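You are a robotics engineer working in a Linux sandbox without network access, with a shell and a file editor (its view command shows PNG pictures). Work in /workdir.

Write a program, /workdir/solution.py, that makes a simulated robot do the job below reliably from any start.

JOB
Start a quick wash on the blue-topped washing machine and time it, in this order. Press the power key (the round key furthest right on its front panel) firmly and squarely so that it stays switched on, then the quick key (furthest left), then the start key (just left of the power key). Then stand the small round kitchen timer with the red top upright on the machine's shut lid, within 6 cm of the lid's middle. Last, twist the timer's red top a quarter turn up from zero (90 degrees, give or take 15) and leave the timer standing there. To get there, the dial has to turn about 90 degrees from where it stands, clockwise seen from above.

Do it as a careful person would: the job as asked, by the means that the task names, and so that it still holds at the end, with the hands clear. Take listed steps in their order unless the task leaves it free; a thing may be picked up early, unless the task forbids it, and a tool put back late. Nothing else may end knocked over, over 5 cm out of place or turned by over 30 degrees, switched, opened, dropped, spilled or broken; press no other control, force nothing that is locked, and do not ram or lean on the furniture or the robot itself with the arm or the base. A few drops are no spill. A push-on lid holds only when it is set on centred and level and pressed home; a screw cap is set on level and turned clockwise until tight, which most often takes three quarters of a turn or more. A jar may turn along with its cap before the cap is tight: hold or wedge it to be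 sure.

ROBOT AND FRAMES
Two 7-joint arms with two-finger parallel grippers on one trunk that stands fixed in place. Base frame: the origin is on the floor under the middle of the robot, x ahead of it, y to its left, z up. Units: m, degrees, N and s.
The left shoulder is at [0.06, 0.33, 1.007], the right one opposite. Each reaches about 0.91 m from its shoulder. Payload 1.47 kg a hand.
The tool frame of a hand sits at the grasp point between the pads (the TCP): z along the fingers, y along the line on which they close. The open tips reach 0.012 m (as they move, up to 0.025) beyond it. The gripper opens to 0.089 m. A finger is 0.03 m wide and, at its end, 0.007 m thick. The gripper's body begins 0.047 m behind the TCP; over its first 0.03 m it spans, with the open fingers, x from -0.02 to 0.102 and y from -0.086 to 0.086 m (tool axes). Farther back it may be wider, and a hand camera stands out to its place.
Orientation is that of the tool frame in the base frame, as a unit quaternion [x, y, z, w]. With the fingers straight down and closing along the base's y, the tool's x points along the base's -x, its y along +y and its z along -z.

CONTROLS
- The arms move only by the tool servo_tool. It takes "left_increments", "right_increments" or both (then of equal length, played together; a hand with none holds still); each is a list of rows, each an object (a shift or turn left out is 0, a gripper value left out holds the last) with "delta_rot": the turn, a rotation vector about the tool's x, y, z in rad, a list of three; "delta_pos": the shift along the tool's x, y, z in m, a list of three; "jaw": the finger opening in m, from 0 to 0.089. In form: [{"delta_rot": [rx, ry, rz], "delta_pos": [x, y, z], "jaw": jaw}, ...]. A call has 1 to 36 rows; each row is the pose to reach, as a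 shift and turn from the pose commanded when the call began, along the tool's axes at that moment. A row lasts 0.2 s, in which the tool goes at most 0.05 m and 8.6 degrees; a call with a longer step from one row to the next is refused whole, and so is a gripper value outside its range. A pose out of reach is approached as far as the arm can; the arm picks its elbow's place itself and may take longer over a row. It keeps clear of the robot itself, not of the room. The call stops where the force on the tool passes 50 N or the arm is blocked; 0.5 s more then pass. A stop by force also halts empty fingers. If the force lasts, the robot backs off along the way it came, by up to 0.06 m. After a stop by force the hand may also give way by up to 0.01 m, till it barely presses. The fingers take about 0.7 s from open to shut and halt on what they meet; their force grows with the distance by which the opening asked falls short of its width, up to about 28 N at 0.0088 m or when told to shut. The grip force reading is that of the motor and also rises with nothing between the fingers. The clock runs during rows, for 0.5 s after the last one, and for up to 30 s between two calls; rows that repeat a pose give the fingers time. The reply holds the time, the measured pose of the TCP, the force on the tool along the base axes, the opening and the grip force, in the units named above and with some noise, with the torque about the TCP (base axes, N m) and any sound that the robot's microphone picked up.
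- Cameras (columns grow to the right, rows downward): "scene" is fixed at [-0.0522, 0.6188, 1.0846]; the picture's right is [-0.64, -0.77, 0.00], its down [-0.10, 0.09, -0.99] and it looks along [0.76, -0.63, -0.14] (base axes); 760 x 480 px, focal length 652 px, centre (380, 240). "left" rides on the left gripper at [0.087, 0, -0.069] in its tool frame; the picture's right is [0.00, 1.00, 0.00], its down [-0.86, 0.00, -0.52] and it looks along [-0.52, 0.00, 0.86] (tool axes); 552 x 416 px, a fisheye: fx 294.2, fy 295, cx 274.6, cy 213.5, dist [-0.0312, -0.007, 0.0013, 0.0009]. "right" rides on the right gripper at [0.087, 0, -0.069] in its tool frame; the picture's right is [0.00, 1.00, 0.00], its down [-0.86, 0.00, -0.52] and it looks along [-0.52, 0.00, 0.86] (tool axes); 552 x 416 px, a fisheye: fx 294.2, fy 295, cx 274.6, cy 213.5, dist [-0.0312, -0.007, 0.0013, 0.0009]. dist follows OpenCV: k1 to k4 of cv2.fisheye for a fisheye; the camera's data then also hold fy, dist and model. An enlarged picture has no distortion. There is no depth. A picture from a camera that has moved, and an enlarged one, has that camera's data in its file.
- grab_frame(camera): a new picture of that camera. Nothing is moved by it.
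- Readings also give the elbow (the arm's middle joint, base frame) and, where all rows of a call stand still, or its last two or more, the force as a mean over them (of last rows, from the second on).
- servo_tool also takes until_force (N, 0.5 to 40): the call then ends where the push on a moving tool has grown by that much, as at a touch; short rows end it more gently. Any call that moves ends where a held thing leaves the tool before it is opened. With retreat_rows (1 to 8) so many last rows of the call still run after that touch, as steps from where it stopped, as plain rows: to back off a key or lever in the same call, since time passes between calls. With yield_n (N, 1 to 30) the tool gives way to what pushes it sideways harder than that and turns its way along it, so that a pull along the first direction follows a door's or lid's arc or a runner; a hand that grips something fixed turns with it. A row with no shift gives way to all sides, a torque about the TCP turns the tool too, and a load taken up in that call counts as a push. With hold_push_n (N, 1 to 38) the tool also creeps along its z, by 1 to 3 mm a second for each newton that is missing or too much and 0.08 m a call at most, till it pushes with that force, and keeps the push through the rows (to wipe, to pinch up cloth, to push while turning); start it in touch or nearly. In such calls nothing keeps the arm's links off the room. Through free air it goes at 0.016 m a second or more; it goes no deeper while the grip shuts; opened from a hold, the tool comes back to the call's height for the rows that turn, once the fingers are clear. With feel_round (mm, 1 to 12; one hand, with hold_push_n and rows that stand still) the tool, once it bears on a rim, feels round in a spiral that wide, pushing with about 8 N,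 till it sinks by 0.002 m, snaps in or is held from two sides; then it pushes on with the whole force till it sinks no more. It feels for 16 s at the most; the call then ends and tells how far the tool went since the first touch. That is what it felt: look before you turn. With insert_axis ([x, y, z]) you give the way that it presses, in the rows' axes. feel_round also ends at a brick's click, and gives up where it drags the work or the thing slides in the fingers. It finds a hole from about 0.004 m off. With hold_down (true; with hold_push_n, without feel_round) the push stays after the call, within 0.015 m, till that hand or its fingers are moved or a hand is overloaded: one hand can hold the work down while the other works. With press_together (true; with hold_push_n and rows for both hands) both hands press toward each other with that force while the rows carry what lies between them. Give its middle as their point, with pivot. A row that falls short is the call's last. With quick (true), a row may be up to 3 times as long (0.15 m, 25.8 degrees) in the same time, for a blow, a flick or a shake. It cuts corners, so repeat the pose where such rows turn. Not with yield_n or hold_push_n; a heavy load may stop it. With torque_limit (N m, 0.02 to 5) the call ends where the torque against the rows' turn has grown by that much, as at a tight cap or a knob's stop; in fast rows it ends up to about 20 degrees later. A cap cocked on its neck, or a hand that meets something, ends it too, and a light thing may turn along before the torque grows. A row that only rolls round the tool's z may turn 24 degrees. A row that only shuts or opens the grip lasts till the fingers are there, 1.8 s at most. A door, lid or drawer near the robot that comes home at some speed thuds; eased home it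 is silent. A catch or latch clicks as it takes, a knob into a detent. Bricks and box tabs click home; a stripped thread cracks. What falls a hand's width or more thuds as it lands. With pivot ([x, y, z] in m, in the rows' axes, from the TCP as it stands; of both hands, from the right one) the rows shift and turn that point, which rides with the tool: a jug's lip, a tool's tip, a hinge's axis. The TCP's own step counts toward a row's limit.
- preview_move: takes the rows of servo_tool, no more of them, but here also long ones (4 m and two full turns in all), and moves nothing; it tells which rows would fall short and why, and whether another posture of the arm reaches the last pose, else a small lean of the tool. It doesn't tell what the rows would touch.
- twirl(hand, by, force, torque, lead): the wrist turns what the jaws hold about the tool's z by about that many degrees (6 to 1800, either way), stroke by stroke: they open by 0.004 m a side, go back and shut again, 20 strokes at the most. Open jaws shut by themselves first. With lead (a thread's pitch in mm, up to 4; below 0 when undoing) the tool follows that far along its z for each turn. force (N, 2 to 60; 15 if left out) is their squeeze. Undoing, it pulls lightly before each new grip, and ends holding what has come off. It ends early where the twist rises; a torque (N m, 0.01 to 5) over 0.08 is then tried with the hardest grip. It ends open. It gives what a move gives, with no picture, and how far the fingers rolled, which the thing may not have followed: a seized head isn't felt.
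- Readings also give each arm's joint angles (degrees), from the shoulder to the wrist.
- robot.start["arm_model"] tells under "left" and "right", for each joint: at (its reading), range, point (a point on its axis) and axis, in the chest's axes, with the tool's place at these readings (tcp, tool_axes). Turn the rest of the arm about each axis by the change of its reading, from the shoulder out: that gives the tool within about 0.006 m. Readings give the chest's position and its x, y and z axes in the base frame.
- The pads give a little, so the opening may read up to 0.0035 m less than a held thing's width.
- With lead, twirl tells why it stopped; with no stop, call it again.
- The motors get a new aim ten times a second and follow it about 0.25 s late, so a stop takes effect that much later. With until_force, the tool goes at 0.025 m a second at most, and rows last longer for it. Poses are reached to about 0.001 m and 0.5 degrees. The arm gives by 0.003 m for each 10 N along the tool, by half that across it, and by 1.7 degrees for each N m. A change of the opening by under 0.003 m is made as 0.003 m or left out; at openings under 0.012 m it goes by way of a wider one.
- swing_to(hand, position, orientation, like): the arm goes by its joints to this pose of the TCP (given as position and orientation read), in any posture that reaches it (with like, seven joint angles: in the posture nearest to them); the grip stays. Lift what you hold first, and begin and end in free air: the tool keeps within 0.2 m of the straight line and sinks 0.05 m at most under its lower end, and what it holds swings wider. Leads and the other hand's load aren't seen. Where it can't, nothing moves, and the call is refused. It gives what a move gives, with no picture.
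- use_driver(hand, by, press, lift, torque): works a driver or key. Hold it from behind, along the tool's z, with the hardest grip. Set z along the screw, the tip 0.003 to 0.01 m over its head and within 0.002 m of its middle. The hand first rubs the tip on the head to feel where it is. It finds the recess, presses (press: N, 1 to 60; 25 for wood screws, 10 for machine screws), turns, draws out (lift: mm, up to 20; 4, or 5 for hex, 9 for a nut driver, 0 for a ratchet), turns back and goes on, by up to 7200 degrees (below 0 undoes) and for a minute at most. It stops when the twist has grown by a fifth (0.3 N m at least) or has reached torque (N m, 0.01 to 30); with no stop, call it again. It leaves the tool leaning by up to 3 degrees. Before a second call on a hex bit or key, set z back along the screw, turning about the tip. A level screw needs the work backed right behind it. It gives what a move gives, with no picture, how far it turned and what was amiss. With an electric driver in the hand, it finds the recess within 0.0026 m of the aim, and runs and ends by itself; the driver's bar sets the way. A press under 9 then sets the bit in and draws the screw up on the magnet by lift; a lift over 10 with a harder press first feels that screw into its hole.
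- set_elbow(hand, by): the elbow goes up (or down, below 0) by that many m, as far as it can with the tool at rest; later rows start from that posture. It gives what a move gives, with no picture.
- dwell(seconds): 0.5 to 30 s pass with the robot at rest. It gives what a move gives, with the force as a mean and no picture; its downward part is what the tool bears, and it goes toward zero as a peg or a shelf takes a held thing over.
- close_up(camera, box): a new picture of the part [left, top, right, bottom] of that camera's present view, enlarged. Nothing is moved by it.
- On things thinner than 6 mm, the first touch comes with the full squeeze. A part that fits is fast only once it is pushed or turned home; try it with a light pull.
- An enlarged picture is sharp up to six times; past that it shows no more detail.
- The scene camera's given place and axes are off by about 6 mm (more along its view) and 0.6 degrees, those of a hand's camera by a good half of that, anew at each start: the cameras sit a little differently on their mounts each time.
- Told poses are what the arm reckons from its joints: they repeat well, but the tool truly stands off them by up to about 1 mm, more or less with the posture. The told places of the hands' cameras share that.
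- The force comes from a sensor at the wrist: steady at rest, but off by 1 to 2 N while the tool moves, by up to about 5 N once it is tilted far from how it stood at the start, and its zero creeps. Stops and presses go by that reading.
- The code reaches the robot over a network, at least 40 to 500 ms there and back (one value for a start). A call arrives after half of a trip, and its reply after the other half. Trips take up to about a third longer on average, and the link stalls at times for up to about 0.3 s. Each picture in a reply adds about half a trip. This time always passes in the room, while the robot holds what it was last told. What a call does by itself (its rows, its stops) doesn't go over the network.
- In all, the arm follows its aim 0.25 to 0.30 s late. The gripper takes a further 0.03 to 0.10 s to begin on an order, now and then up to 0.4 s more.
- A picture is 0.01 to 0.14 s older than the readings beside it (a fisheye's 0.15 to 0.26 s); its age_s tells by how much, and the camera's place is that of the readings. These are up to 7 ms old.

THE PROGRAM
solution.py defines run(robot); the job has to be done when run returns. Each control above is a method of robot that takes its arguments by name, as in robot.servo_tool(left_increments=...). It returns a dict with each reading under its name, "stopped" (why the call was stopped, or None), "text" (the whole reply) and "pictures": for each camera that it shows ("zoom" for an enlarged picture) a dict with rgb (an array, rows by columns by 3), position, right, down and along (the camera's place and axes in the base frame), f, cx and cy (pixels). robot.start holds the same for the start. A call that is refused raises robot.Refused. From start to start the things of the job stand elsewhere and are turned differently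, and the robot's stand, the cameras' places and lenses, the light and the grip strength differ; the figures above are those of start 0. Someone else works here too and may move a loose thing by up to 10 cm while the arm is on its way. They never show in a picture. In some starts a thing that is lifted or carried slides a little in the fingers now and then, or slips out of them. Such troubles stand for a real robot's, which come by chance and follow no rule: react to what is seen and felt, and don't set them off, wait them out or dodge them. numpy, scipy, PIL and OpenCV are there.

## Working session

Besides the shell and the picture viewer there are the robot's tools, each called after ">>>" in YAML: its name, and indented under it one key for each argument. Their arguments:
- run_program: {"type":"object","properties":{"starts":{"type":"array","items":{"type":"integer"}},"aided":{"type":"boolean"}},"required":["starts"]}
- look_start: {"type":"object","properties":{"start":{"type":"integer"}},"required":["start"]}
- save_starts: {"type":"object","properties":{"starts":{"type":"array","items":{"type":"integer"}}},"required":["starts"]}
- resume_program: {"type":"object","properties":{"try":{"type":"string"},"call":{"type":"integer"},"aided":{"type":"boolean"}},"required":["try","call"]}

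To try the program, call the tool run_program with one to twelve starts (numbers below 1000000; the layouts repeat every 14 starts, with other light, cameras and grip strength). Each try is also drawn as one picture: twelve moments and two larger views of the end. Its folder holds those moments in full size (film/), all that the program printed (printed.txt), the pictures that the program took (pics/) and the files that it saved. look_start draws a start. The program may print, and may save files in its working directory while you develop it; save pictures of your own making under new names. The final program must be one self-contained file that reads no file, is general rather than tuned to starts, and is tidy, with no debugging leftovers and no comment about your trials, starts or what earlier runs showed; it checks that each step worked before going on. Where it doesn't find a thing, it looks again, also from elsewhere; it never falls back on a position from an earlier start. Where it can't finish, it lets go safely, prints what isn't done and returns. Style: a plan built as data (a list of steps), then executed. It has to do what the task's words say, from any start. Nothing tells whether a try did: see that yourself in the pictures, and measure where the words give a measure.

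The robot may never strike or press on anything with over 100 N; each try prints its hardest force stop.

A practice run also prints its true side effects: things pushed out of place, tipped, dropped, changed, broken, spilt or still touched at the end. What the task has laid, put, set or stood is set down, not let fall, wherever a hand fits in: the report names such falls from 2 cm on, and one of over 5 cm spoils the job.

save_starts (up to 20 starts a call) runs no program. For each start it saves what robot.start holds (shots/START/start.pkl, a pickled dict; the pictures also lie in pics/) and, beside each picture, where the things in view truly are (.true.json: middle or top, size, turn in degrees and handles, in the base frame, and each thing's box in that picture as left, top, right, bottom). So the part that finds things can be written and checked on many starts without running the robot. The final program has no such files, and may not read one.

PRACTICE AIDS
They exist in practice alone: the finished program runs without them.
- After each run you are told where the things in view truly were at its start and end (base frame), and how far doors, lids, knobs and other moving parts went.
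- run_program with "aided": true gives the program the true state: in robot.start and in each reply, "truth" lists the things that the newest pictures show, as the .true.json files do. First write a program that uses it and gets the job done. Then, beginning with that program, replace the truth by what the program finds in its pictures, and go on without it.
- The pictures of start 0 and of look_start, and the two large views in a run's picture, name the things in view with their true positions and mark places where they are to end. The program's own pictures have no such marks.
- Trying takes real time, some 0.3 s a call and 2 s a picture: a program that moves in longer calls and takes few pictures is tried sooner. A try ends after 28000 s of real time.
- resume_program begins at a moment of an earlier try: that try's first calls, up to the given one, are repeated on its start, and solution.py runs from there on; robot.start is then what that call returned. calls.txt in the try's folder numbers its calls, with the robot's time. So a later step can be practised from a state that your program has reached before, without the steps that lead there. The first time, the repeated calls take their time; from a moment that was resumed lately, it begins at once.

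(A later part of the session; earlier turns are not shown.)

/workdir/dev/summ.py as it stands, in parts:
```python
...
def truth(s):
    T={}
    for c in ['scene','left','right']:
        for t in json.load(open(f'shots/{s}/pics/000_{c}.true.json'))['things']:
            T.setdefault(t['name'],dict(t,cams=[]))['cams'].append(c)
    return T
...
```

View /workdir/dev/a.png

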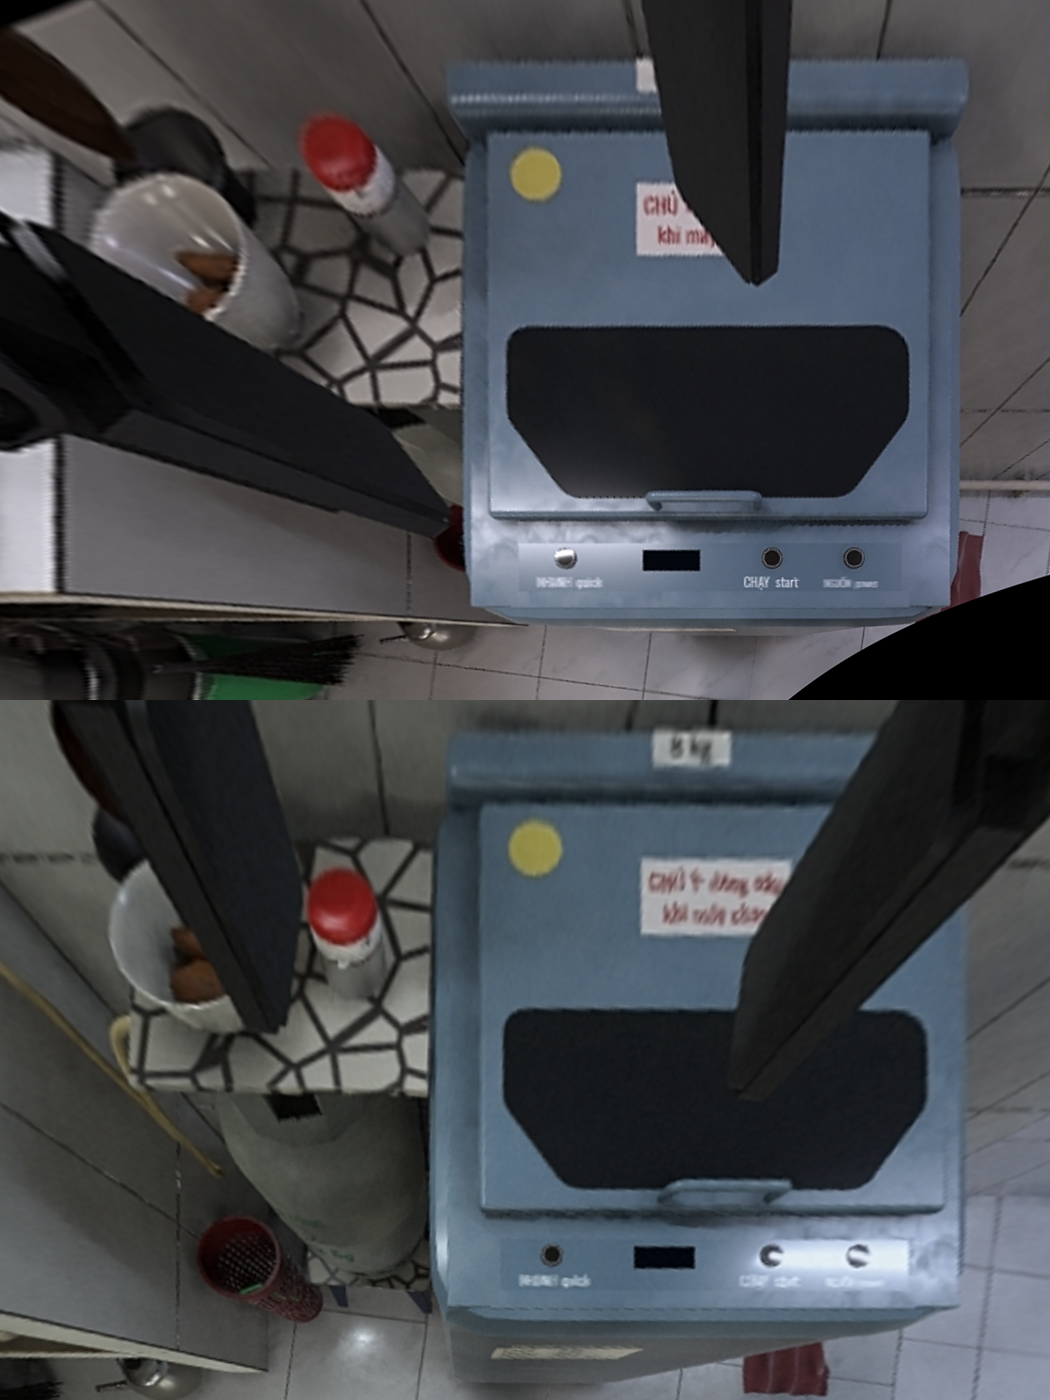

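```bash
cd /workdir; cat > dev/lib0.py <<'E'
import numpy as np, cv2, pickle
from scipy.spatial.transform import Rotation as Rot
def tool(heading,tilt=0,flip=False):
    R=Rot.from_euler('z',heading,degrees=True)*Rot.from_euler('y',180-tilt,degrees=True)
    return R*Rot.from_euler('z',180,degrees=True) if flip else R
class X:
    def __init__(s,robot): s.r=robot; s.last=dict(robot.start); s.n=0; s.truth={}; s.up(robot.start)
    def up(s,r):
        s.last.update(r)
        for t in r.get('truth') or []: s.truth[t['name']]=t
        return r
    def pose(s,h): return np.array(s.last[h+'_position']),Rot.from_quat(s.last[h+'_orientation'])
    def rows(s,h,p,R,step=.04,astep=7,jaw=None,via=None):
        p0,R0=s.pose(h); R=R0 if R is None else R
        d=R0.inv().apply(np.array(p)-p0); w=(R0.inv()*R).as_rotvec()
        if via is not None and np.linalg.norm(w)>2 and np.sign(w[2])!=via: w=w-2*np.pi*w/np.linalg.norm(w)
        n=int(max(1,np.ceil(np.linalg.norm(d)/step),np.ceil(np.degrees(np.linalg.norm(w))/astep)))
        rows=[{'delta_pos':(d*k/n).tolist(),'delta_rot':(w*k/n).tolist()} for k in range(1,n+1)]
        if jaw is not None:
            for r in rows:r['jaw']=jaw
        return rows
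    def go(s,h,p,R=None,step=.04,astep=7,jaw=None,via=None,**kw):
        rows=s.rows(h,p,R,step,astep,jaw,via)
        r=s.up(s.r.servo_tool(**{h+'_increments':rows},**kw)); s.show(h,r,p); return r
    def show(s,h,r,p=None):
        print('t',r['t'],h,'want',None if p is None else np.round(p,4),'at',r[h+'_position'],'F',r[h+'_contact_force'],'T',r[h+'_ft_torque'],'w',r[h+'_width'],r[h+'_finger_force'],'q',r[h+'_joint angles'],'stop',r['stopped'],'pics',list(r.get('pictures',{})))
        extra=[l for l in r['text'].split('\n') if not l.startswith(('left_','right_','chest','t:'))]
        if extra: print('   ',extra)
    def save(s,name,pic):
        cv2.imwrite(name+'.png',pic['rgb'][...,::-1]); pickle.dump(pic,open(name+'.pkl','wb'))
E
cat dev/lib0.py > solution.py; cat >> solution.py <<'E'
def run(robot):
    x=X(robot); T=x.truth
    key=np.array(T['washer power key']['handles'][0]); hd=7.5
    r=x.go('right',key+[0,0,.12],tool(hd),jaw=0.089)
    print(r['text']); print(r.keys())
    r=x.up(robot.grab_frame(camera='right')); x.save('e_key0',r['pictures']['right']); print(r['text'],r.keys())
    r=x.go('right',key+[0.02,0,.06],tool(hd))
    r=x.up(robot.close_up(camera='right',box=[200,150,350,280])); x.save('e_key1',r['pictures']['zoom']); print(r['text'],{k:v for k,v in r['pictures']['zoom'].items() if k!='rgb'})
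    r=x.go('right',key+[0.0,0,.06],tool(hd),jaw=0)
    r=x.go('right',key+[0.0,0,.04],tool(hd),jaw=0)
    r=x.up(robot.grab_frame(camera='right')); x.save('e_key2',r['pictures']['right'])
    r=x.go('right',key+[0.0,0,.0],tool(hd),step=.002,until_force=2)
    for k in range(8):
        p,R=x.pose('right')
        r=x.up(robot.servo_tool(right_increments=[{'delta_pos':[0,0,.001]}]*3)); x.show('right',r)
        r=x.up(robot.grab_frame(camera='right')); print([(t['name'],t.get('now')) for t in r['truth']])
    x.save('e_key3',r['pictures']['right'])
    r=x.go('right',key+[0.02,0,.06],tool(hd),jaw=0)
    r=x.go('right',key+[0.02,0,.06],tool(hd),jaw=0.089)
    r=x.up(robot.close_up(camera='right',box=[200,150,350,280])); x.save('e_key4',r['pictures']['zoom']);print(r['truth'])
    r=x.go('right',key+[0.02,0.15,.2],tool(hd),jaw=0.089)
    r=x.up(robot.grab_frame(camera='right')); x.save('e_key5',r['pictures']['right'])
    r=x.go('right',[.35,-.3,1.15],tool(hd))
    t=np.array(T['dial']['centre'])
    r=x.go('left',t+[-.1,0,.12],tool(0,10))
    r=x.up(robot.grab_frame(camera='left')); x.save('e_t0',r['pictures']['left'])
    b=[q for q in r['truth'] if q['name']=='dial'][0]['box']
    r=x.up(robot.close_up(camera='left',box=[b[0]-30,b[1]-40,b[2]+30,b[3]+20])); x.save('e_t1',r['pictures']['zoom'])
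    r=x.up(robot.close_up(camera='scene',box=[150,260,270,350])); x.save('e_t2',r['pictures']['zoom'])
E
```

```text
(no output)
```

>>> run_program:
  starts: [0]
  aided: true

```text
start 0: the program crashed; ended at 33 s after 32 calls; force stops 0; side effects: none; picture: runs/002_start0/film.png
truly, at the start (base frame, m): washer power key middle [0.542, -0.251, 0.865], slid to -0.0 (shut 0.0, open 0.002); washer quick key middle [0.503, 0.047, 0.865], slid to -0.0 (shut 0.0, open 0.002); washer start key middle [0.531, -0.166, 0.865], slid to -0.0 (shut 0.0, open 0.002); kitchen timer middle [0.725, 0.269, 0.87], turned -175.0 degrees; washing machine middle [0.727, -0.075, 0.446], turned -83.0 degrees; dial middle [0.725, 0.269, 0.901], turned to 0.0 degrees (shut 0.0, open 355.0)
truly, at the end (base frame, m): washer power key middle [0.542, -0.251, 0.865], slid to -0.0 (shut 0.0, open 0.002); washer quick key middle [0.503, 0.047, 0.865], slid to -0.0 (shut 0.0, open 0.002); washer start key middle [0.531, -0.166, 0.865], slid to -0.0 (shut 0.0, open 0.002); kitchen timer middle [0.725, 0.269, 0.87], turned -175.0 degrees; washing machine middle [0.727, -0.075, 0.446], turned -83.0 degrees; dial middle [0.725, 0.269, 0.901], turned to 0.0 degrees (shut 0.0, open 355.0); fried fish piece middle [0.695, 0.398, 0.884], turned -90.0 degrees; leftovers bowl middle [0.717, 0.397, 0.885], turned -87.0 degrees; fried fish piece middle [0.718, 0.398, 0.873], turned -91.0 degrees; fried fish piece middle [0.737, 0.398, 0.885], turned -92.0 degrees; pebble tile middle [0.764, 0.354, 0.848], turned -84.0 degrees; ladle middle [0.797, 0.438, 1.038], turned -83.0 degrees; dripping dish middle [0.831, 0.468, 0.871], turned -87.0 degrees; sweets packet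 middle [0.829, 0.417, 1.247], turned -83.0 degrees; gas regulator tap middle [0.76, 0.514, 0.796], turned to 90.0 degrees (shut 0.0, open 90.0); washer lid middle [0.75, -0.072, 0.873], turned to -0.0 degrees (shut 0.0, open 92.0)
truly, parts that move: washer power key slides from 0 (shut) to 2 (open) mm: -0 at the start, -0 to 1.5 on the way, -0 at the end; washer quick key slides from 0 (shut) to 2 (open) mm: -0 at the start, -0 to -0 on the way, -0 at the end; washer start key slides from 0 (shut) to 2 (open) mm: -0 at the start, -0 to -0 on the way, -0 at the end; dial turns from 0 (shut) to 355 (open) degrees: 0 at the start, 0 to 0 on the way, 0 at the end; washer lid turns from 0 (shut) to 92 (open) degrees: -0 at the start, -0 to -0 on the way, -0 at the end; gas regulator tap turns from 0 (shut) to 90 (open) degrees: 90 at the start, 90 to 90 on the way, 90 at the end
"right joints allow a turn about the tool's z of: [350.0, -40.0]"]
[{'name': 'washer power key', 'centre': [0.542, -0.251, 0.865], 'handles': [[0.542, -0.251, 0.867]], 'moves': 'slides', 'axis': [0.0, 0.0, -1.0], 'now': -0.0, 'shut_open': [0.0, 0.002]}, {'name': 'washer quick key', 'centre': [0.503, 0.047, 0.865], 'handles': [[0.503, 0.047, 0.867]], 'moves': 'slides', 'axis': [0.0, 0.0, -1.0], 'now': -0.0, 'shut_open': [0.0, 0.002]}, {'name': 'washer start key', 'centre': [0.531, -0.166, 0.865], 'handles': [[0.531, -0.166, 0.867]], 'moves': 'slides', 'axis': [0.0, 0.0, -1.0], 'now': -0.0, 'shut_open': [0.0, 0.002]}, {'name': 'kitchen timer', 'centre': [0.725, 0.269, 0.87], 'size': [0.062, 0.062, 0.034], 'yaw': -175.0, 'tilt': 0, 'foot_top_z': [0.853, 0.887]}, {'name': 'washing machine', 'centre': [0.727, -0.075, 0.446], 'size': [0.536, 0.544, 0.892], 'yaw': -83.0, 'tilt': 0, 'foot_top_z': [0.0,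 0.892]}, {'name': 'dial', 'centre': [0.725, 0.269, 0.901], 'moves': 'turns', 'axis': [0.0, 0.0, -1.0], 'pivot': [0.725, 0.269, 0.892], 'now': 0.0, 'shut_open': [0.0, 355.0]}, {'name': 'washer lid', 'centre': [0.75, -0.072, 0.873], 'handles': [[0.568, -0.096, 0.905]], 'moves': 'turns', 'axis': [-0.13, 0.99, 0.0], 'pivot': [0.937, -0.048, 0.885], 'now': -0.0, 'shut_open': [0.0, 92.0]}]
t 27.4 right want [ 0.562 -0.101  1.067] at [0.5627, -0.1018, 1.0673] F [0.0, -0.1, 0.2] T [0.01, 0.0, 0.0] w 0.0888 0.1 q [150.3, -44.8, -90.8, 78.4, -45.4, 97.7, -136.0] stop None pics []
    ["right joints allow a turn about the tool's z of: [330.0, -40.0]"]
t 29.9 right want [ 0.35 -0.3   1.15] at [0.3499, -0.2998, 1.1483] F [0.2, 0.3, -0.4] T [-0.03, 0.03, 0.0] w 0.0888 0.1 q [92.6, -60.2, -37.7, 113.1, -36.1, 115.7, -133.6] stop None pics []
    ["right joints allow a turn about the tool's z of: [360.0, -80.0]"]
t 33.2 left want [0.625 0.269 1.021] at [0.6248, 0.2681, 1.0212] F [0.0, 0.2, 0.2] T [-0.02, 0.0, -0.01] w 0.0888 0.0 q [21.4, 10.2, -16.2, 98.7, 2.3, 61.6, -175.0] stop None pics []
    ["left joints allow a turn about the tool's z of: [0.0, -360.0]"]
Traceback (most recent call last):
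  File "solution.py", line 57, in run
    b=[q for q in r['truth'] if q['name']=='dial'][0]['box']
      ~~~~~~~~~~~~~~~~~~~~~~~~~~~~~~~~~~~~~~~~~~~~~~~^^^^^^^
KeyError: 'box'
```

```bash
cd /workdir; ls runs/002_start0 runs/002_start0/*/ ; cut -c1-420 runs/002_start0/printed.txt | head -90; cat runs/002_start0/calls.txt | cut -c1-150 | head
```

```text
runs/002_start0:
calls.txt
e_key0.pkl
e_key0.png
e_key1.pkl
e_key1.png
e_key2.pkl
e_key2.png
e_key3.pkl
e_key3.png
e_key4.pkl
e_key4.png
e_key5.pkl
e_key5.png
e_t0.pkl
e_t0.png
film
film.png
pics
printed.txt
solution.py

runs/002_start0/film/:
00_0s.png
01_6s.png
02_6s.png
03_11s.png
04_11s.png
05_17s.png
06_17s.png
07_23s.png
08_23s.png
09_30s.png
10_30s.png
11_33s.png

runs/002_start0/pics/:
000_left.json
000_left.png
000_right.json
000_right.png
000_scene.json
000_scene.png
002_right.json
002_right.png
004_zoom.json
004_zoom.png
008_right.json
008_right.png
012_right.json
012_right.png
014_right.json
014_right.png
016_right.json
016_right.png
018_right.json
018_right.png
021_right.json
021_right.png
023_right.json
023_right.png
025_right.json
025_right.png
027_right.json
027_right.png
031_zoom.json
031_zoom.png
033_right.json
033_right.png
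037_left.json
037_left.png
t 3.0 right want [ 0.542 -0.251  0.987] at [0.542, -0.2502, 0.9868] F [0.2, 0.0, 0.2] T [-0.01, 0.04, 0.01] w 0.0888 0.1 q [116.2, -50.9, -79.7, 106.3, -49.9, 87.7, -142.2] stop None pics []
    ["right joints allow a turn about the tool's z of: [350.0, -40.0]"]
t: 3.0
left_position: [0.3598, 0.1548, 1.1792]
left_orientation: [0.0, 1.0, 0.0, 0.0]
left_contact_force: [-0.1, 0.1, 0.1]
left_ft_torque: [-0.02, -0.01, 0.01]
left_width: 0.0888
left_finger_force: 0.0
left_joint angles: [62.1, -23.4, -22.4, 102.4, -8.9, 99.3, -140.1]
left_elbow: [0.044, 0.403, 1.2949]
right_position: [0.542, -0.2502, 0.9868]
right_orientation: [-0.064, 0.998, -0.002, -0.001]
right_contact_force: [0.2, 0.0, 0.2]
right_ft_torque: [-0.01, 0.04, 0.01]
right_width: 0.0888
right_finger_force: 0.1
right_joint angles: [116.2, -50.9, -79.7, 106.3, -49.9, 87.7, -142.2]
right_elbow: [0.2041, -0.5058, 1.1989]
right joints allow a turn about the tool's z of: [350.0, -40.0]
chest position: [-0.0001, -0.0002, 1.0069]
chest axes: [[1.0, 0.0001, 0.0], [-0.0001, 1.0, 0.0001], [0.0, -0.0001, 1.0]]
dict_keys(['stopped', 'text', 't', 'left_position', 'left_orientation', 'left_contact_force', 'left_ft_torque', 'left_width', 'left_finger_force', 'left_joint angles', 'left_elbow', 'right_position', 'right_orientation', 'right_contact_force', 'right_ft_torque', 'right_width', 'right_finger_force', 'right_joint angles', 'right_elbow', "right joints allow a turn about the tool's z of", 'chest position', 'chest axes', 
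taken dict_keys(['stopped', 'text', 'taken', 'truth', 'pictures'])
t 4.3 right want [ 0.562 -0.251  0.927] at [0.5625, -0.2506, 0.9271] F [-0.1, 0.2, 0.1] T [-0.01, -0.01, 0.0] w 0.0888 0.1 q [119.8, -54.1, -87.6, 108.0, -54.9, 81.2, -142.1] stop None pics []
    ["right joints allow a turn about the tool's z of: [350.0, -40.0]"]
3.52 times; it has an f, cx and cy of its own {'position': array([ 0.4767, -0.2635,  0.9959]), 'right': array([-0.1365,  0.9906,  0.0018]), 'down': array([0.8456, 0.1156, 0.521 ]), 'along': array([ 0.516 ,  0.0726, -0.8536]), 'f': 1036.7, 'cx': 274.4, 'cy': 270.1, 'age_s': 0.189}
t 6.0 right want [ 0.542 -0.251  0.927] at [0.542, -0.2514, 0.9273] F [-0.1, -0.2, 0.1] T [0.03, -0.01, 0.01] w 0.0 22.1 q [115.8, -54.5, -84.5, 112.5, -55.0, 81.2, -140.0] stop None pics []
    ["right joints allow a turn about the tool's z of: [350.0, -40.0]"]
t 6.8 right want [ 0.542 -0.251  0.907] at [0.5414, -0.2503, 0.9069] F [-0.1, -0.1, 0.0] T [0.01, -0.01, 0.0] w 0.0 22.5 q [116.7, -55.1, -86.8, 113.9, -56.5, 79.3, -139.2] stop None pics []
    ["right joints allow a turn about the tool's z of: [350.0, -40.0]"]
t 9.9 right want [ 0.542 -0.251  0.867] at [0.5421, -0.2509, 0.8907] F [0.2, -0.3, 1.9] T [-0.02, 0.01, 0.0] w 0.0 22.0 q [117.0, -55.8, -88.7, 114.9, -58.0, 77.6, -138.7] stop stopped in row 11 (right hand): the force on the tool changed by as much as was asked; the commanded pose now lies on the row's line, as far along as the tool got pics []
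    ["right joints allow a turn about the tool's z of: [350.0, -40.0]", 'heard: click', "stopped in row 11 (right hand): the force on the tool changed by as much as was asked; the commanded pose now lies on the row's line, as far along as the tool got"]
t 11.2 right want None at [0.5421, -0.2509, 0.8902] F [0.0, -0.3, 2.4] T [-0.02, 0.0, 0.01] w 0.0 22.0 q [117.0, -55.8, -88.7, 114.9, -58.0, 77.5, -138.7] stop None pics []
    ["right joints allow a turn about the tool's z of: [350.0, -40.0]"]
[('washer power key', 0.0014), ('washer quick key', -0.0), ('washer start key', -0.0), ('kitchen timer', None), ('washing machine', None), ('dial', 0.0), ('washer lid', -0.0)]
t 12.8 right want None at [0.542, -0.2509, 0.8899] F [-0.8, -0.8, 4.5] T [-0.02, 0.02, 0.01] w 0.0 22.5 q [117.0, -55.8, -88.8, 114.9, -58.1, 77.5, -138.6] stop None pics []
    ["right joints allow a turn about the tool's z of: [350.0, -40.0]"]
[('washer power key', 0.0015), ('washer quick key', -0.0), ('washer start key', -0.0), ('kitchen timer', None), ('washing machine', None), ('dial', 0.0), ('washer lid', -0.0)]
t 14.2 right want None at [0.542, -0.2509, 0.8899] F [-1.6, -1.3, 6.6] T [-0.05, 0.03, 0.0] w 0.0 21.6 q [117.1, -55.8, -88.8, 115.0, -58.1, 77.5, -138.6] stop None pics []
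    ["right joints allow a turn about the tool's z of: [350.0, -40.0]"]
[('washer power key', 0.0015), ('washer quick key', -0.0), ('washer start key', -0.0), ('kitchen timer', None), ('washing machine', None), ('dial', 0.0), ('washer lid', -0.0)]
t 15.8 right want None at [0.542, -0.2509, 0.8899] F [-2.2, -1.8, 8.6] T [-0.06, 0.06, -0.01] w 0.0 21.2 q [117.1, -55.8, -88.8, 115.0, -58.1, 77.4, -138.6] stop None pics []
    ["right joints allow a turn about the tool's z of: [350.0, -40.0]"]
[('washer power key', 0.0015), ('washer quick key', -0.0), ('washer start key', -0.0), ('kitchen timer', None), ('washing machine', None), ('dial', 0.0), ('washer lid', -0.0)]
t 17.3 right want None at [0.542, -0.2508, 0.8898] F [-3.1, -2.3, 10.7] T [-0.07, 0.07, 0.01] w 0.0 22.0 q [117.1, -55.8, -88.8, 115.0, -58.1, 77.4, -138.6] stop None pics []
    ["right joints allow a turn about the tool's z of: [350.0, -40.0]"]
[('washer power key', 0.0015), ('washer quick key', -0.0), ('washer start key', -0.0), ('kitchen timer', None), ('washing machine', None), ('dial', 0.0), ('washer lid', -0.0)]
t 18.7 right want None at [0.542, -0.2508, 0.8898] F [-3.8, -2.8, 12.6] T [-0.08, 0.09, 0.0] w 0.0 21.8 q [117.1, -55.8, -88.8, 115.0, -58.1, 77.4, -138.6] stop None pics []
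    ["right joints allow a turn about the tool's z of: [350.0, -40.0]"]
[('washer power key', 0.0015), ('washer quick key', -0.0), ('washer start key', -0.0), ('kitchen timer', None), ('washing machine', None), ('dial', 0.0), ('washer lid', -0.0)]
t 20.2 right want None at [0.542, -0.2508, 0.8897] F [-4.5, -3.2, 14.5] T [-0.09, 0.12, 0.0] w 0.0 21.7 q [117.1, -55.8, -88.8, 115.0, -58.2, 77.4, -138.6] stop None pics []
    ["right joints allow a turn about the tool's z of: [350.0, -40.0]"]
[('washer power key', 0.0015), ('washer quick key', -0.0), ('washer start key', -0.0), ('kitchen timer', None), ('washing machine', None), ('dial', 0.0), ('washer lid', -0.0)]
t 21.8 right want None at [0.542, -0.2508, 0.8897] F [-5.2, -3.8, 16.5] T [-0.1, 0.15, 0.01] w 0.0 22.1 q [117.1, -55.8, -88.8, 115.0, -58.2, 77.4, -138.6] stop None pics []
    ["right joints allow a turn about the tool's z of: [350.0, -40.0]"]
[('washer power key', 0.0015), ('washer quick key', -0.0), ('washer start key', -0.0), ('kitchen timer', None), ('washing machine', None), ('dial', 0.0), ('washer lid', -0.0)]
t 23.1 right want [ 0.562 -0.251  0.927] at [0.5618, -0.2516, 0.9191] F [-0.1, 0.0, 0.3] T [0.0, -0.03, 0.0] w 0.0 22.3 q [119.6, -55.0, -88.1, 108.5, -55.5, 80.8, -141.7] stop None pics []
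    ["right joints allow a turn about the tool's z of: [350.0, -40.0]"]
t 24.5 right want [ 0.562 -0.251  0.927] at [0.5616, -0.2512, 0.9273] F [0.1, 0.0, 0.2] T [0.01, 0.03, 0.0] w 0.0888 0.0 q [119.8, -54.1, -87.5, 108.0, -55.1, 81.7, -141.7] stop None pics []
    ["right joints allow a turn about the tool's z of: [350.0, -40.0]"]
[{'name': 'washer power key', 'centre': [0.542, -0.251, 0.865], 'handles': [[0.542, -0.251, 0.867]], 'moves': 'slides', 'axis': [0.0, 0.0, -1.0], 'now': -0.0, 'shut_open': [0.0, 0.002]}, {'name': 'washer quick key', 'centre': [0.503, 0.047, 0.865], 'handles': [[0.503, 0.047, 0.867]], 'moves': 'slides', 'axis': [0.0, 0.0, -1.0], 'now': -0.0, 'shut_open': [0.0, 0.002]}, {'name': 'washer start key', 'centre': [0.531, -0
t 27.4 right want [ 0.562 -0.101  1.067] at [0.5627, -0.1018, 1.0673] F [0.0, -0.1, 0.2] T [0.01, 0.0, 0.0] w 0.0888 0.1 q [150.3, -44.8, -90.8, 78.4, -45.4, 97.7, -136.0] stop None pics []
    ["right joints allow a turn about the tool's z of: [330.0, -40.0]"]
t 29.9 right want [ 0.35 -0.3   1.15] at [0.3499, -0.2998, 1.1483] F [0.2, 0.3, -0.4] T [-0.03, 0.03, 0.0] w 0.0888 0.1 q [92.6, -60.2, -37.7, 113.1, -36.1, 115.7, -133.6] stop None pics []
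    ["right joints allow a turn about the tool's z of: [360.0, -80.0]"]
t 33.2 left want [0.625 0.269 1.021] at [0.6248, 0.2681, 1.0212] F [0.0, 0.2, 0.2] T [-0.02, 0.0, -0.01] w 0.0888 0.0 q [21.4, 10.2, -16.2, 98.7, 2.3, 61.6, -175.0] stop None pics []
    ["left joints allow a turn about the tool's z of: [0.0, -360.0]"]
Traceback (most recent call last):
  File "solution.py", line 57, in run
    b=[q for q in r['truth'] if q['name']=='dial'][0]['box']
      ~~~~~~~~~~~~~~~~~~~~~~~~~~~~~~~~~~~~~~~~~~~~~~~^^^^^^^
KeyError: 'box'
1 3.0 s servo_tool
2 3.2 s grab_frame
3 4.3 s servo_tool
4 4.5 s close_up
5 6.0 s servo_tool
6 6.8 s servo_tool
7 7.0 s grab_frame
8 9.9 s servo_tool
9 11.2 s servo_tool
10 11.4 s grab_frame
```

```bash
cd /workdir; cat > dev/mont.py <<'E'
import sys
from PIL import Image, ImageDraw
out=sys.argv[1]; n=int(sys.argv[2]); fs=sys.argv[3:]
ims=[Image.open(f).convert('RGB') for f in fs]
w=max(i.width for i in ims);h=max(i.height for i in ims)
M=Image.new('RGB',(w*n,h*((len(ims)+n-1)//n)))
for k,i in enumerate(ims):
    ImageDraw.Draw(i).text((3,3),fs[k][-28:],fill=(255,255,0)); M.paste(i,(w*(k%n),h*(k//n)))
M.save(out)
E
cd runs/002_start0; python3 ../../dev/mont.py ../../dev/a.png 3 e_key0.png e_key1.png e_key2.png e_key4.png e_key5.png e_t0.png
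```

```text
(no output)
```

View /workdir/dev/a.png

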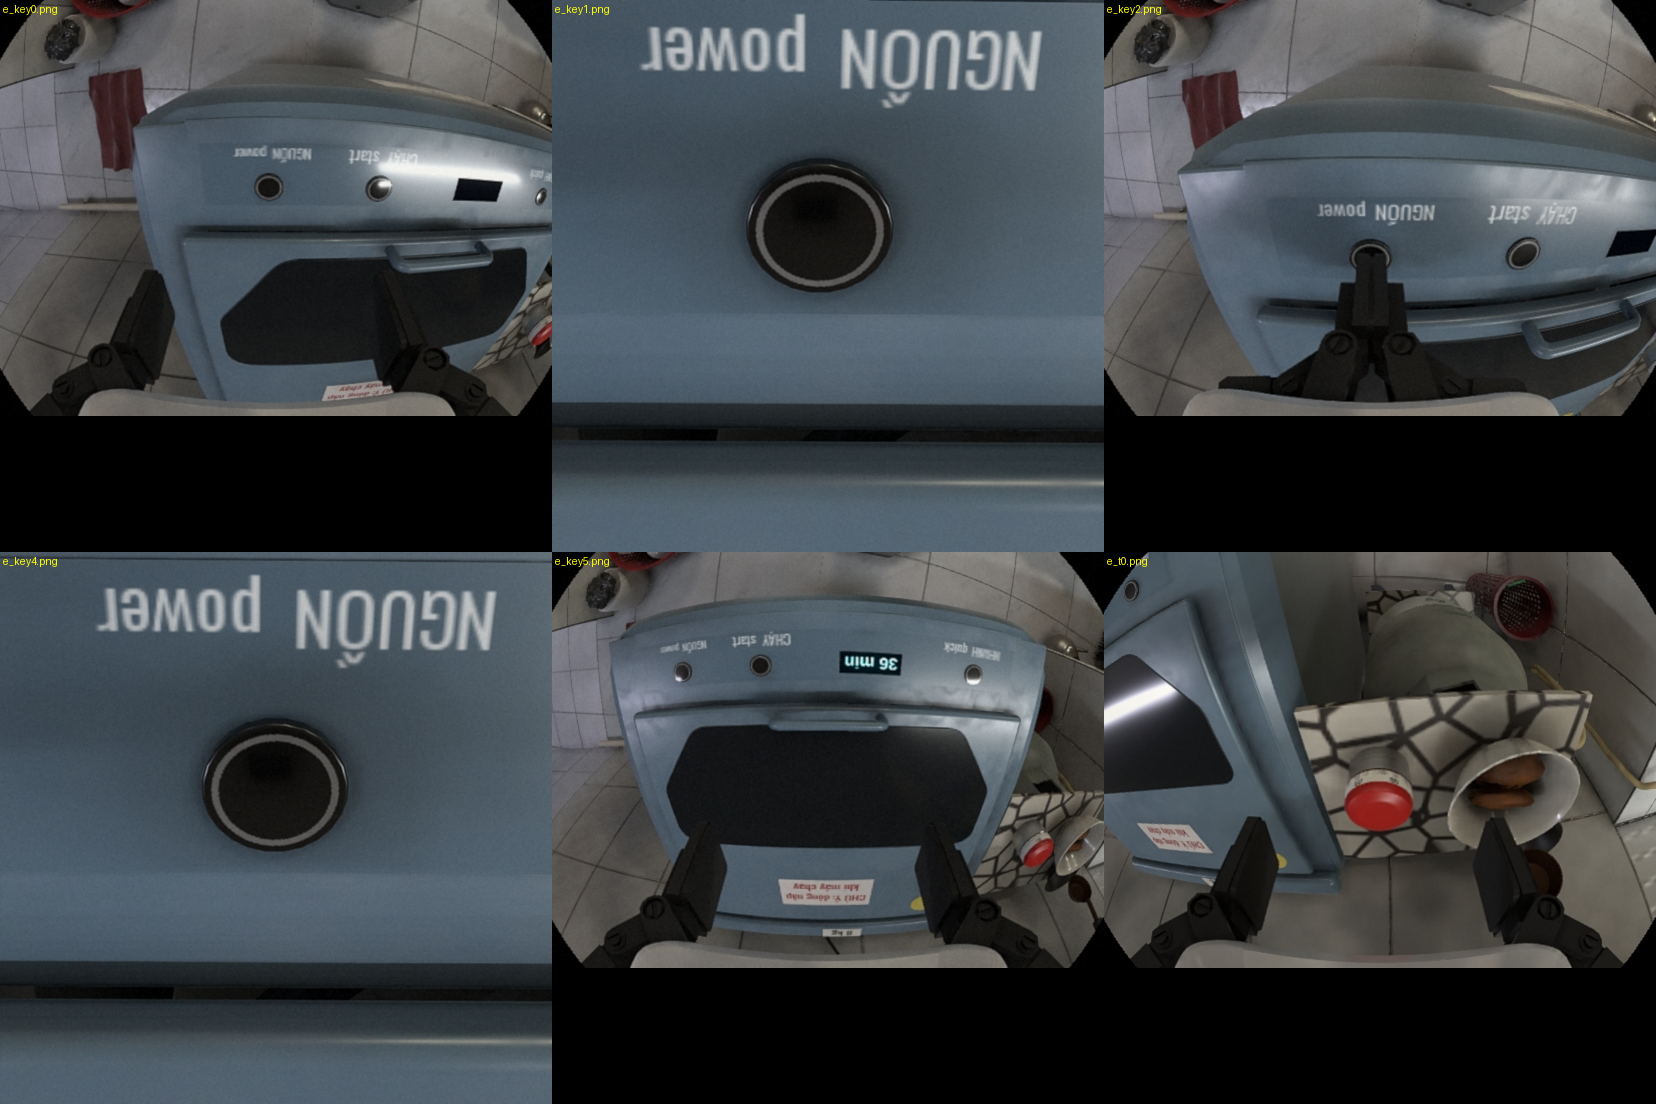

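```bash
cd /workdir; sed -i "s/if not l.startswith(('left_','right_','chest','t:'))/if not l.startswith(('left','right','chest','t:','stopped in'))/; s/'stop',r\['stopped'\],'pics',list(r.get('pictures',{})))/'stop',(r['stopped'] or '')[:90])/" dev/lib0.py; cat >> dev/lib0.py <<'E'
def project(pic,P):
    d=np.asarray(P)-pic['position']
    x=d@pic['right'];y=d@pic['down'];z=d@pic['along']
    if pic.get('model')=='fisheye':
        r=np.hypot(x,y);th=np.arctan2(r,z);k=pic['dist']
        td=th*(1+k[0]*th**2+k[1]*th**4+k[2]*th**6+k[3]*th**8)
        s=td/np.maximum(r,1e-9)
        return np.stack([pic['cx']+pic['f']*x*s,pic['cy']+pic['fy']*y*s],-1)
    return np.stack([pic['cx']+pic['f']*x/z,pic['cy']+pic.get('fy',pic['f'])*y/z],-1)
def zoom(x,cam,P,rad,name):
    pic=x.up(x.r.grab_frame(camera=cam))['pictures'][cam]; x.save(name+'_full',pic)
    c=project(pic,P); h=pic['f']*rad/np.linalg.norm(P-pic['position']); H,W=pic['rgb'].shape[:2]
    box=[max(0,int(c[0]-h)),max(0,int(c[1]-h)),min(W,int(c[0]+h)),min(H,int(c[1]+h))]
    r=x.up(x.r.close_up(camera=cam,box=box)); x.save(name,r['pictures']['zoom']); return r['pictures']['zoom']
E
cat dev/lib0.py > solution.py; cat >> solution.py <<'E'
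def run(robot):
    x=X(robot); T=x.truth; hd=7.5
    disp=np.array([.517,-.058,.863])
    for n in ['power','quick','start']:
        key=np.array(T[f'washer {n} key']['handles'][0])
        x.go('right',key+[0,0,.06],tool(hd+25),jaw=0)
        x.go('right',key+[0,0,.035],tool(hd+25),jaw=0)
        rows=x.rows('right',key+[0,0,.012],None,step=.002)
        b=rows[-1]['delta_pos']
        rows+=[{'delta_pos':[b[0],b[1],b[2]-d]} for d in (.01,.03)]
        r=x.up(robot.servo_tool(right_increments=rows,until_force=8,retreat_rows=2)); x.show('right',r); print(r['stopped'],[k for k in r if not k.startswith(('left','right'))], r.get('heard'))
        x.go('right',disp+[-.02,-0.04,.1],tool(hd+25),jaw=0)
        zoom(x,'right',disp,.05,'d_'+n)
    x.go('right',[.35,-.3,1.15],tool(hd+25))
    t=np.array(T['dial']['centre'])
    x.go('left',t+[-.13,0,.08],tool(10,10))
    zoom(x,'left',t-[0,0,.015],.055,'t_a')
    x.go('left',t+[-.1,0,.04],tool(10,25))
    zoom(x,'left',t-[0,0,.015],.055,'t_b')
    zoom(x,'scene',t-[0,0,.015],.075,'t_s')
    x.go('left',t+[-.2,0,.12],tool(10,30))
    x.go('left',t+[-.2,0,.12],tool(10,30,True),via=-1)
    x.go('left',t+[-.06,0,.08],tool(0,30,True))
    zoom(x,'left',t-[0,0,.015],.055,'t_c')
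    x.go('left',t+[-.1,0,.04],tool(0,60,True))
    zoom(x,'left',t-[0,0,.015],.055,'t_d')
    zoom(x,'right',disp,.05,'d_late')
E
```

```text
(no output)
```

>>> run_program:
  starts: [0]
  aided: true

```text
start 0: the program ran to its end; ended at 50 s after 37 calls; force stops 0; side effects: none; picture: runs/003_start0/film.png
truly, at the start (base frame, m): washer power key middle [0.542, -0.251, 0.865], slid to -0.0 (shut 0.0, open 0.002); washer quick key middle [0.503, 0.047, 0.865], slid to -0.0 (shut 0.0, open 0.002); washer start key middle [0.531, -0.166, 0.865], slid to -0.0 (shut 0.0, open 0.002); kitchen timer middle [0.725, 0.269, 0.87], turned -175.0 degrees; washing machine middle [0.727, -0.075, 0.446], turned -83.0 degrees; dial middle [0.725, 0.269, 0.901], turned to 0.0 degrees (shut 0.0, open 355.0)
truly, at the end (base frame, m): washer power key middle [0.542, -0.251, 0.865], slid to -0.0 (shut 0.0, open 0.002); washer quick key middle [0.503, 0.047, 0.865], slid to -0.0 (shut 0.0, open 0.002); washer start key middle [0.531, -0.166, 0.865], slid to -0.0 (shut 0.0, open 0.002); kitchen timer middle [0.725, 0.269, 0.87], turned -175.0 degrees; washing machine middle [0.727, -0.075, 0.446], turned -83.0 degrees; dial middle [0.725, 0.269, 0.901], turned to 0.0 degrees (shut 0.0, open 355.0); fried fish piece middle [0.695, 0.398, 0.884], turned -90.0 degrees; leftovers bowl middle [0.717, 0.397, 0.885], turned -87.0 degrees; fried fish piece middle [0.718, 0.398, 0.873], turned -91.0 degrees; fried fish piece middle [0.737, 0.398, 0.885], turned -92.0 degrees; pebble tile middle [0.764, 0.354, 0.848], turned -84.0 degrees; ladle middle [0.797, 0.438, 1.038], turned -83.0 degrees; dripping dish middle [0.831, 0.468, 0.871],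 turned -87.0 degrees; gas regulator tap middle [0.76, 0.514, 0.796], turned to 90.0 degrees (shut 0.0, open 90.0); washer lid middle [0.75, -0.072, 0.873], turned to -0.0 degrees (shut 0.0, open 92.0); sweets packet middle [0.829, 0.417, 1.247], turned -83.0 degrees
truly, parts that move: washer power key slides from 0 (shut) to 2 (open) mm: -0 at the start, -0 to -0 on the way, -0 at the end; washer quick key slides from 0 (shut) to 2 (open) mm: -0 at the start, -0 to -0 on the way, -0 at the end; washer start key slides from 0 (shut) to 2 (open) mm: -0 at the start, -0 to -0 on the way, -0 at the end; dial turns from 0 (shut) to 355 (open) degrees: 0 at the start, 0 to 0 on the way, 0 at the end; washer lid turns from 0 (shut) to 92 (open) degrees: -0 at the start, -0 to -0 on the way, -0 at the end; gas regulator tap turns from 0 (shut) to 90 (open) degrees: 90 at the start, 90 to 90 on the way, 90 at the end
   ['a touch in row 10; it went on from row 13', 'heard: click']
None ['stopped', 'text', 't', 'a touch in row 10; it went on from row 13', 'chest position', 'chest axes', 'heard', 'truth', 'pictures'] click
t 18.3 right want [ 0.497 -0.098  0.963] at [0.4977, -0.0975, 0.9642] F [-0.2, 0.1, 0.5] T [0.0, -0.02, -0.01] w 0.0 22.8 q [134.3, -37.5, -89.8, 108.8, -39.0, 75.4, -156.7] stop 
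t 20.0 right want [ 0.531 -0.166  0.927] at [0.5309, -0.1659, 0.9271] F [0.0, 0.3, 0.4] T [-0.03, 0.01, 0.0] w 0.0 22.7 q [127.4, -41.4, -92.8, 111.6, -43.9, 72.1, -162.6] stop 
t 20.9 right want [ 0.531 -0.166  0.902] at [0.5312, -0.1664, 0.9018] F [-0.1, 0.2, 0.4] T [-0.01, 0.0, 0.01] w 0.0 22.7 q [128.9, -41.6, -96.3, 113.4, -45.1, 68.7, -161.6] stop 
t 24.4 right want None at [0.5312, -0.167, 0.9201] F [0.0, -0.2, 0.1] T [0.03, 0.0, 0.0] w 0.0 22.4 q [127.7, -40.9, -94.0, 112.2, -43.8, 70.8, -162.3] stop 
    ['a touch in row 10; it went on from row 13', 'heard: click']
None ['stopped', 'text', 't', 'a touch in row 10; it went on from row 13', 'chest position', 'chest axes', 'heard', 'truth', 'pictures'] click
t 26.5 right want [ 0.497 -0.098  0.963] at [0.4976, -0.0986, 0.9629] F [-0.1, 0.0, 0.0] T [0.0, -0.01, 0.0] w 0.0 22.8 q [134.3, -37.5, -90.0, 108.8, -38.9, 75.5, -156.6] stop 
t 29.2 right want [ 0.35 -0.3   1.15] at [0.3501, -0.2997, 1.1498] F [-0.1, 0.2, 0.4] T [-0.02, 0.0, 0.01] w 0.0 22.8 q [85.5, -55.3, -37.3, 113.4, -32.6, 112.0, -164.0] stop 
t 32.5 left want [0.595 0.269 0.981] at [0.5945, 0.2688, 0.9817] F [0.0, 0.1, 0.5] T [-0.01, 0.01, -0.01] w 0.0888 0.1 q [49.9, 7.5, -44.3, 110.7, 3.1, 54.2, -165.3] stop 
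t 34.6 left want [0.625 0.269 0.941] at [0.625, 0.268, 0.9404] F [0.1, 0.3, 0.4] T [-0.04, 0.05, -0.01] w 0.0888 0.1 q [51.3, 9.1, -44.4, 122.7, -3.5, 27.1, -158.5] stop 
t 37.1 left want [0.525 0.269 1.021] at [0.5248, 0.2702, 1.0215] F [0.0, 0.1, 0.3] T [-0.01, 0.03, -0.01] w 0.0888 0.0 q [52.3, -25.4, -38.0, 136.7, -41.8, 42.2, -130.2] stop 
t 43.8 left want [0.525 0.269 1.021] at [0.5253, 0.2697, 1.0199] F [0.1, 0.2, 0.2] T [-0.02, 0.04, -0.01] w 0.0888 0.1 q [20.5, -20.2, -9.7, 138.7, -23.7, 34.7, 36.8] stop 
t 46.1 left want [0.665 0.269 0.981] at [0.6648, 0.268, 0.9821] F [0.3, 0.3, 0.3] T [-0.03, 0.07, -0.02] w 0.0888 0.2 q [21.1, 8.4, -15.1, 116.6, -2.8, 25.4, 8.9] stop 
t 48.5 left want [0.625 0.269 0.941] at [0.6248, 0.2689, 0.9413] F [0.2, -0.2, 0.4] T [0.02, 0.09, 0.02] w 0.0888 0.0 q [74.9, 39.9, -81.8, 141.7, -33.8, -41.9, 60.5] stop
```

```bash
cd /workdir/runs/003_start0; head -14 printed.txt | cut -c1-260; python3 ../../dev/mont.py ../../dev/a.png 3 d_power.png d_quick.png d_start.png t_a.png t_b.png t_s.png t_c.png t_d.png t_d_full.png
```

```text
t 2.6 right want [ 0.542 -0.251  0.927] at [0.542, -0.2509, 0.9269] F [0.2, -0.2, 0.2] T [0.01, 0.03, 0.01] w 0.0 23.1 q [115.0, -35.4, -93.5, 114.5, -38.4, 68.2, -175.3] stop 
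t 3.6 right want [ 0.542 -0.251  0.902] at [0.542, -0.2507, 0.9023] F [-0.1, -0.1, 0.0] T [0.01, 0.0, 0.01] w 0.0 22.6 q [116.4, -40.0, -94.8, 115.9, -43.8, 67.4, -172.5] stop 
t 7.2 right want None at [0.5422, -0.2505, 0.9201] F [0.1, 0.1, 0.1] T [-0.01, 0.02, 0.0] w 0.0 22.6 q [115.1, -42.6, -90.9, 114.3, -45.5, 71.6, -171.3] stop 
    ['a touch in row 10; it went on from row 13', 'heard: click']
None ['stopped', 'text', 't', 'a touch in row 10; it went on from row 13', 'chest position', 'chest axes', 'heard', 'truth', 'pictures'] click
t 8.9 right want [ 0.497 -0.098  0.963] at [0.4972, -0.0986, 0.9621] F [0.2, -0.4, -0.3] T [0.04, 0.03, 0.01] w 0.0 22.9 q [134.3, -37.0, -90.2, 109.0, -38.7, 75.2, -156.3] stop 
t 11.6 right want [0.503 0.047 0.927] at [0.5032, 0.0464, 0.9271] F [0.0, 0.1, 0.1] T [-0.01, 0.02, 0.01] w 0.0 22.6 q [170.0, -45.3, -109.2, 90.3, -43.7, 76.2, -146.4] stop 
t 12.5 right want [0.503 0.047 0.902] at [0.5029, 0.0478, 0.9026] F [0.1, 0.1, 0.3] T [0.0, 0.01, 0.01] w 0.0 23.3 q [170.2, -47.1, -110.3, 92.1, -45.6, 73.7, -145.2] stop 
t 16.8 right want None at [0.502, 0.0474, 0.9196] F [0.1, 0.0, 0.1] T [0.0, 0.03, 0.01] w 0.0 22.4 q [169.8, -46.5, -108.7, 90.9, -45.0, 75.9, -145.0] stop 
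    ['a touch in row 10; it went on from row 13', 'heard: click']
None ['stopped', 'text', 't', 'a touch in row 10; it went on from row 13', 'chest position', 'chest axes', 'heard', 'truth', 'pictures'] click
t 18.3 right want [ 0.497 -0.098  0.963] at [0.4977, -0.0975, 0.9642] F [-0.2, 0.1, 0.5] T [0.0, -0.02, -0.01] w 0.0 22.8 q [134.3, -37.5, -89.8, 108.8, -39.0, 75.4, -156.7] stop 
t 20.0 right want [ 0.531 -0.166  0.927] at [0.5309, -0.1659, 0.9271] F [0.0, 0.3, 0.4] T [-0.03, 0.01, 0.0] w 0.0 22.7 q [127.4, -41.4, -92.8, 111.6, -43.9, 72.1, -162.6] stop 
t 20.9 right want [ 0.531 -0.166  0.902] at [0.5312, -0.1664, 0.9018] F [-0.1, 0.2, 0.4] T [-0.01, 0.0, 0.01] w 0.0 22.7 q [128.9, -41.6, -96.3, 113.4, -45.1, 68.7, -161.6] stop 
```

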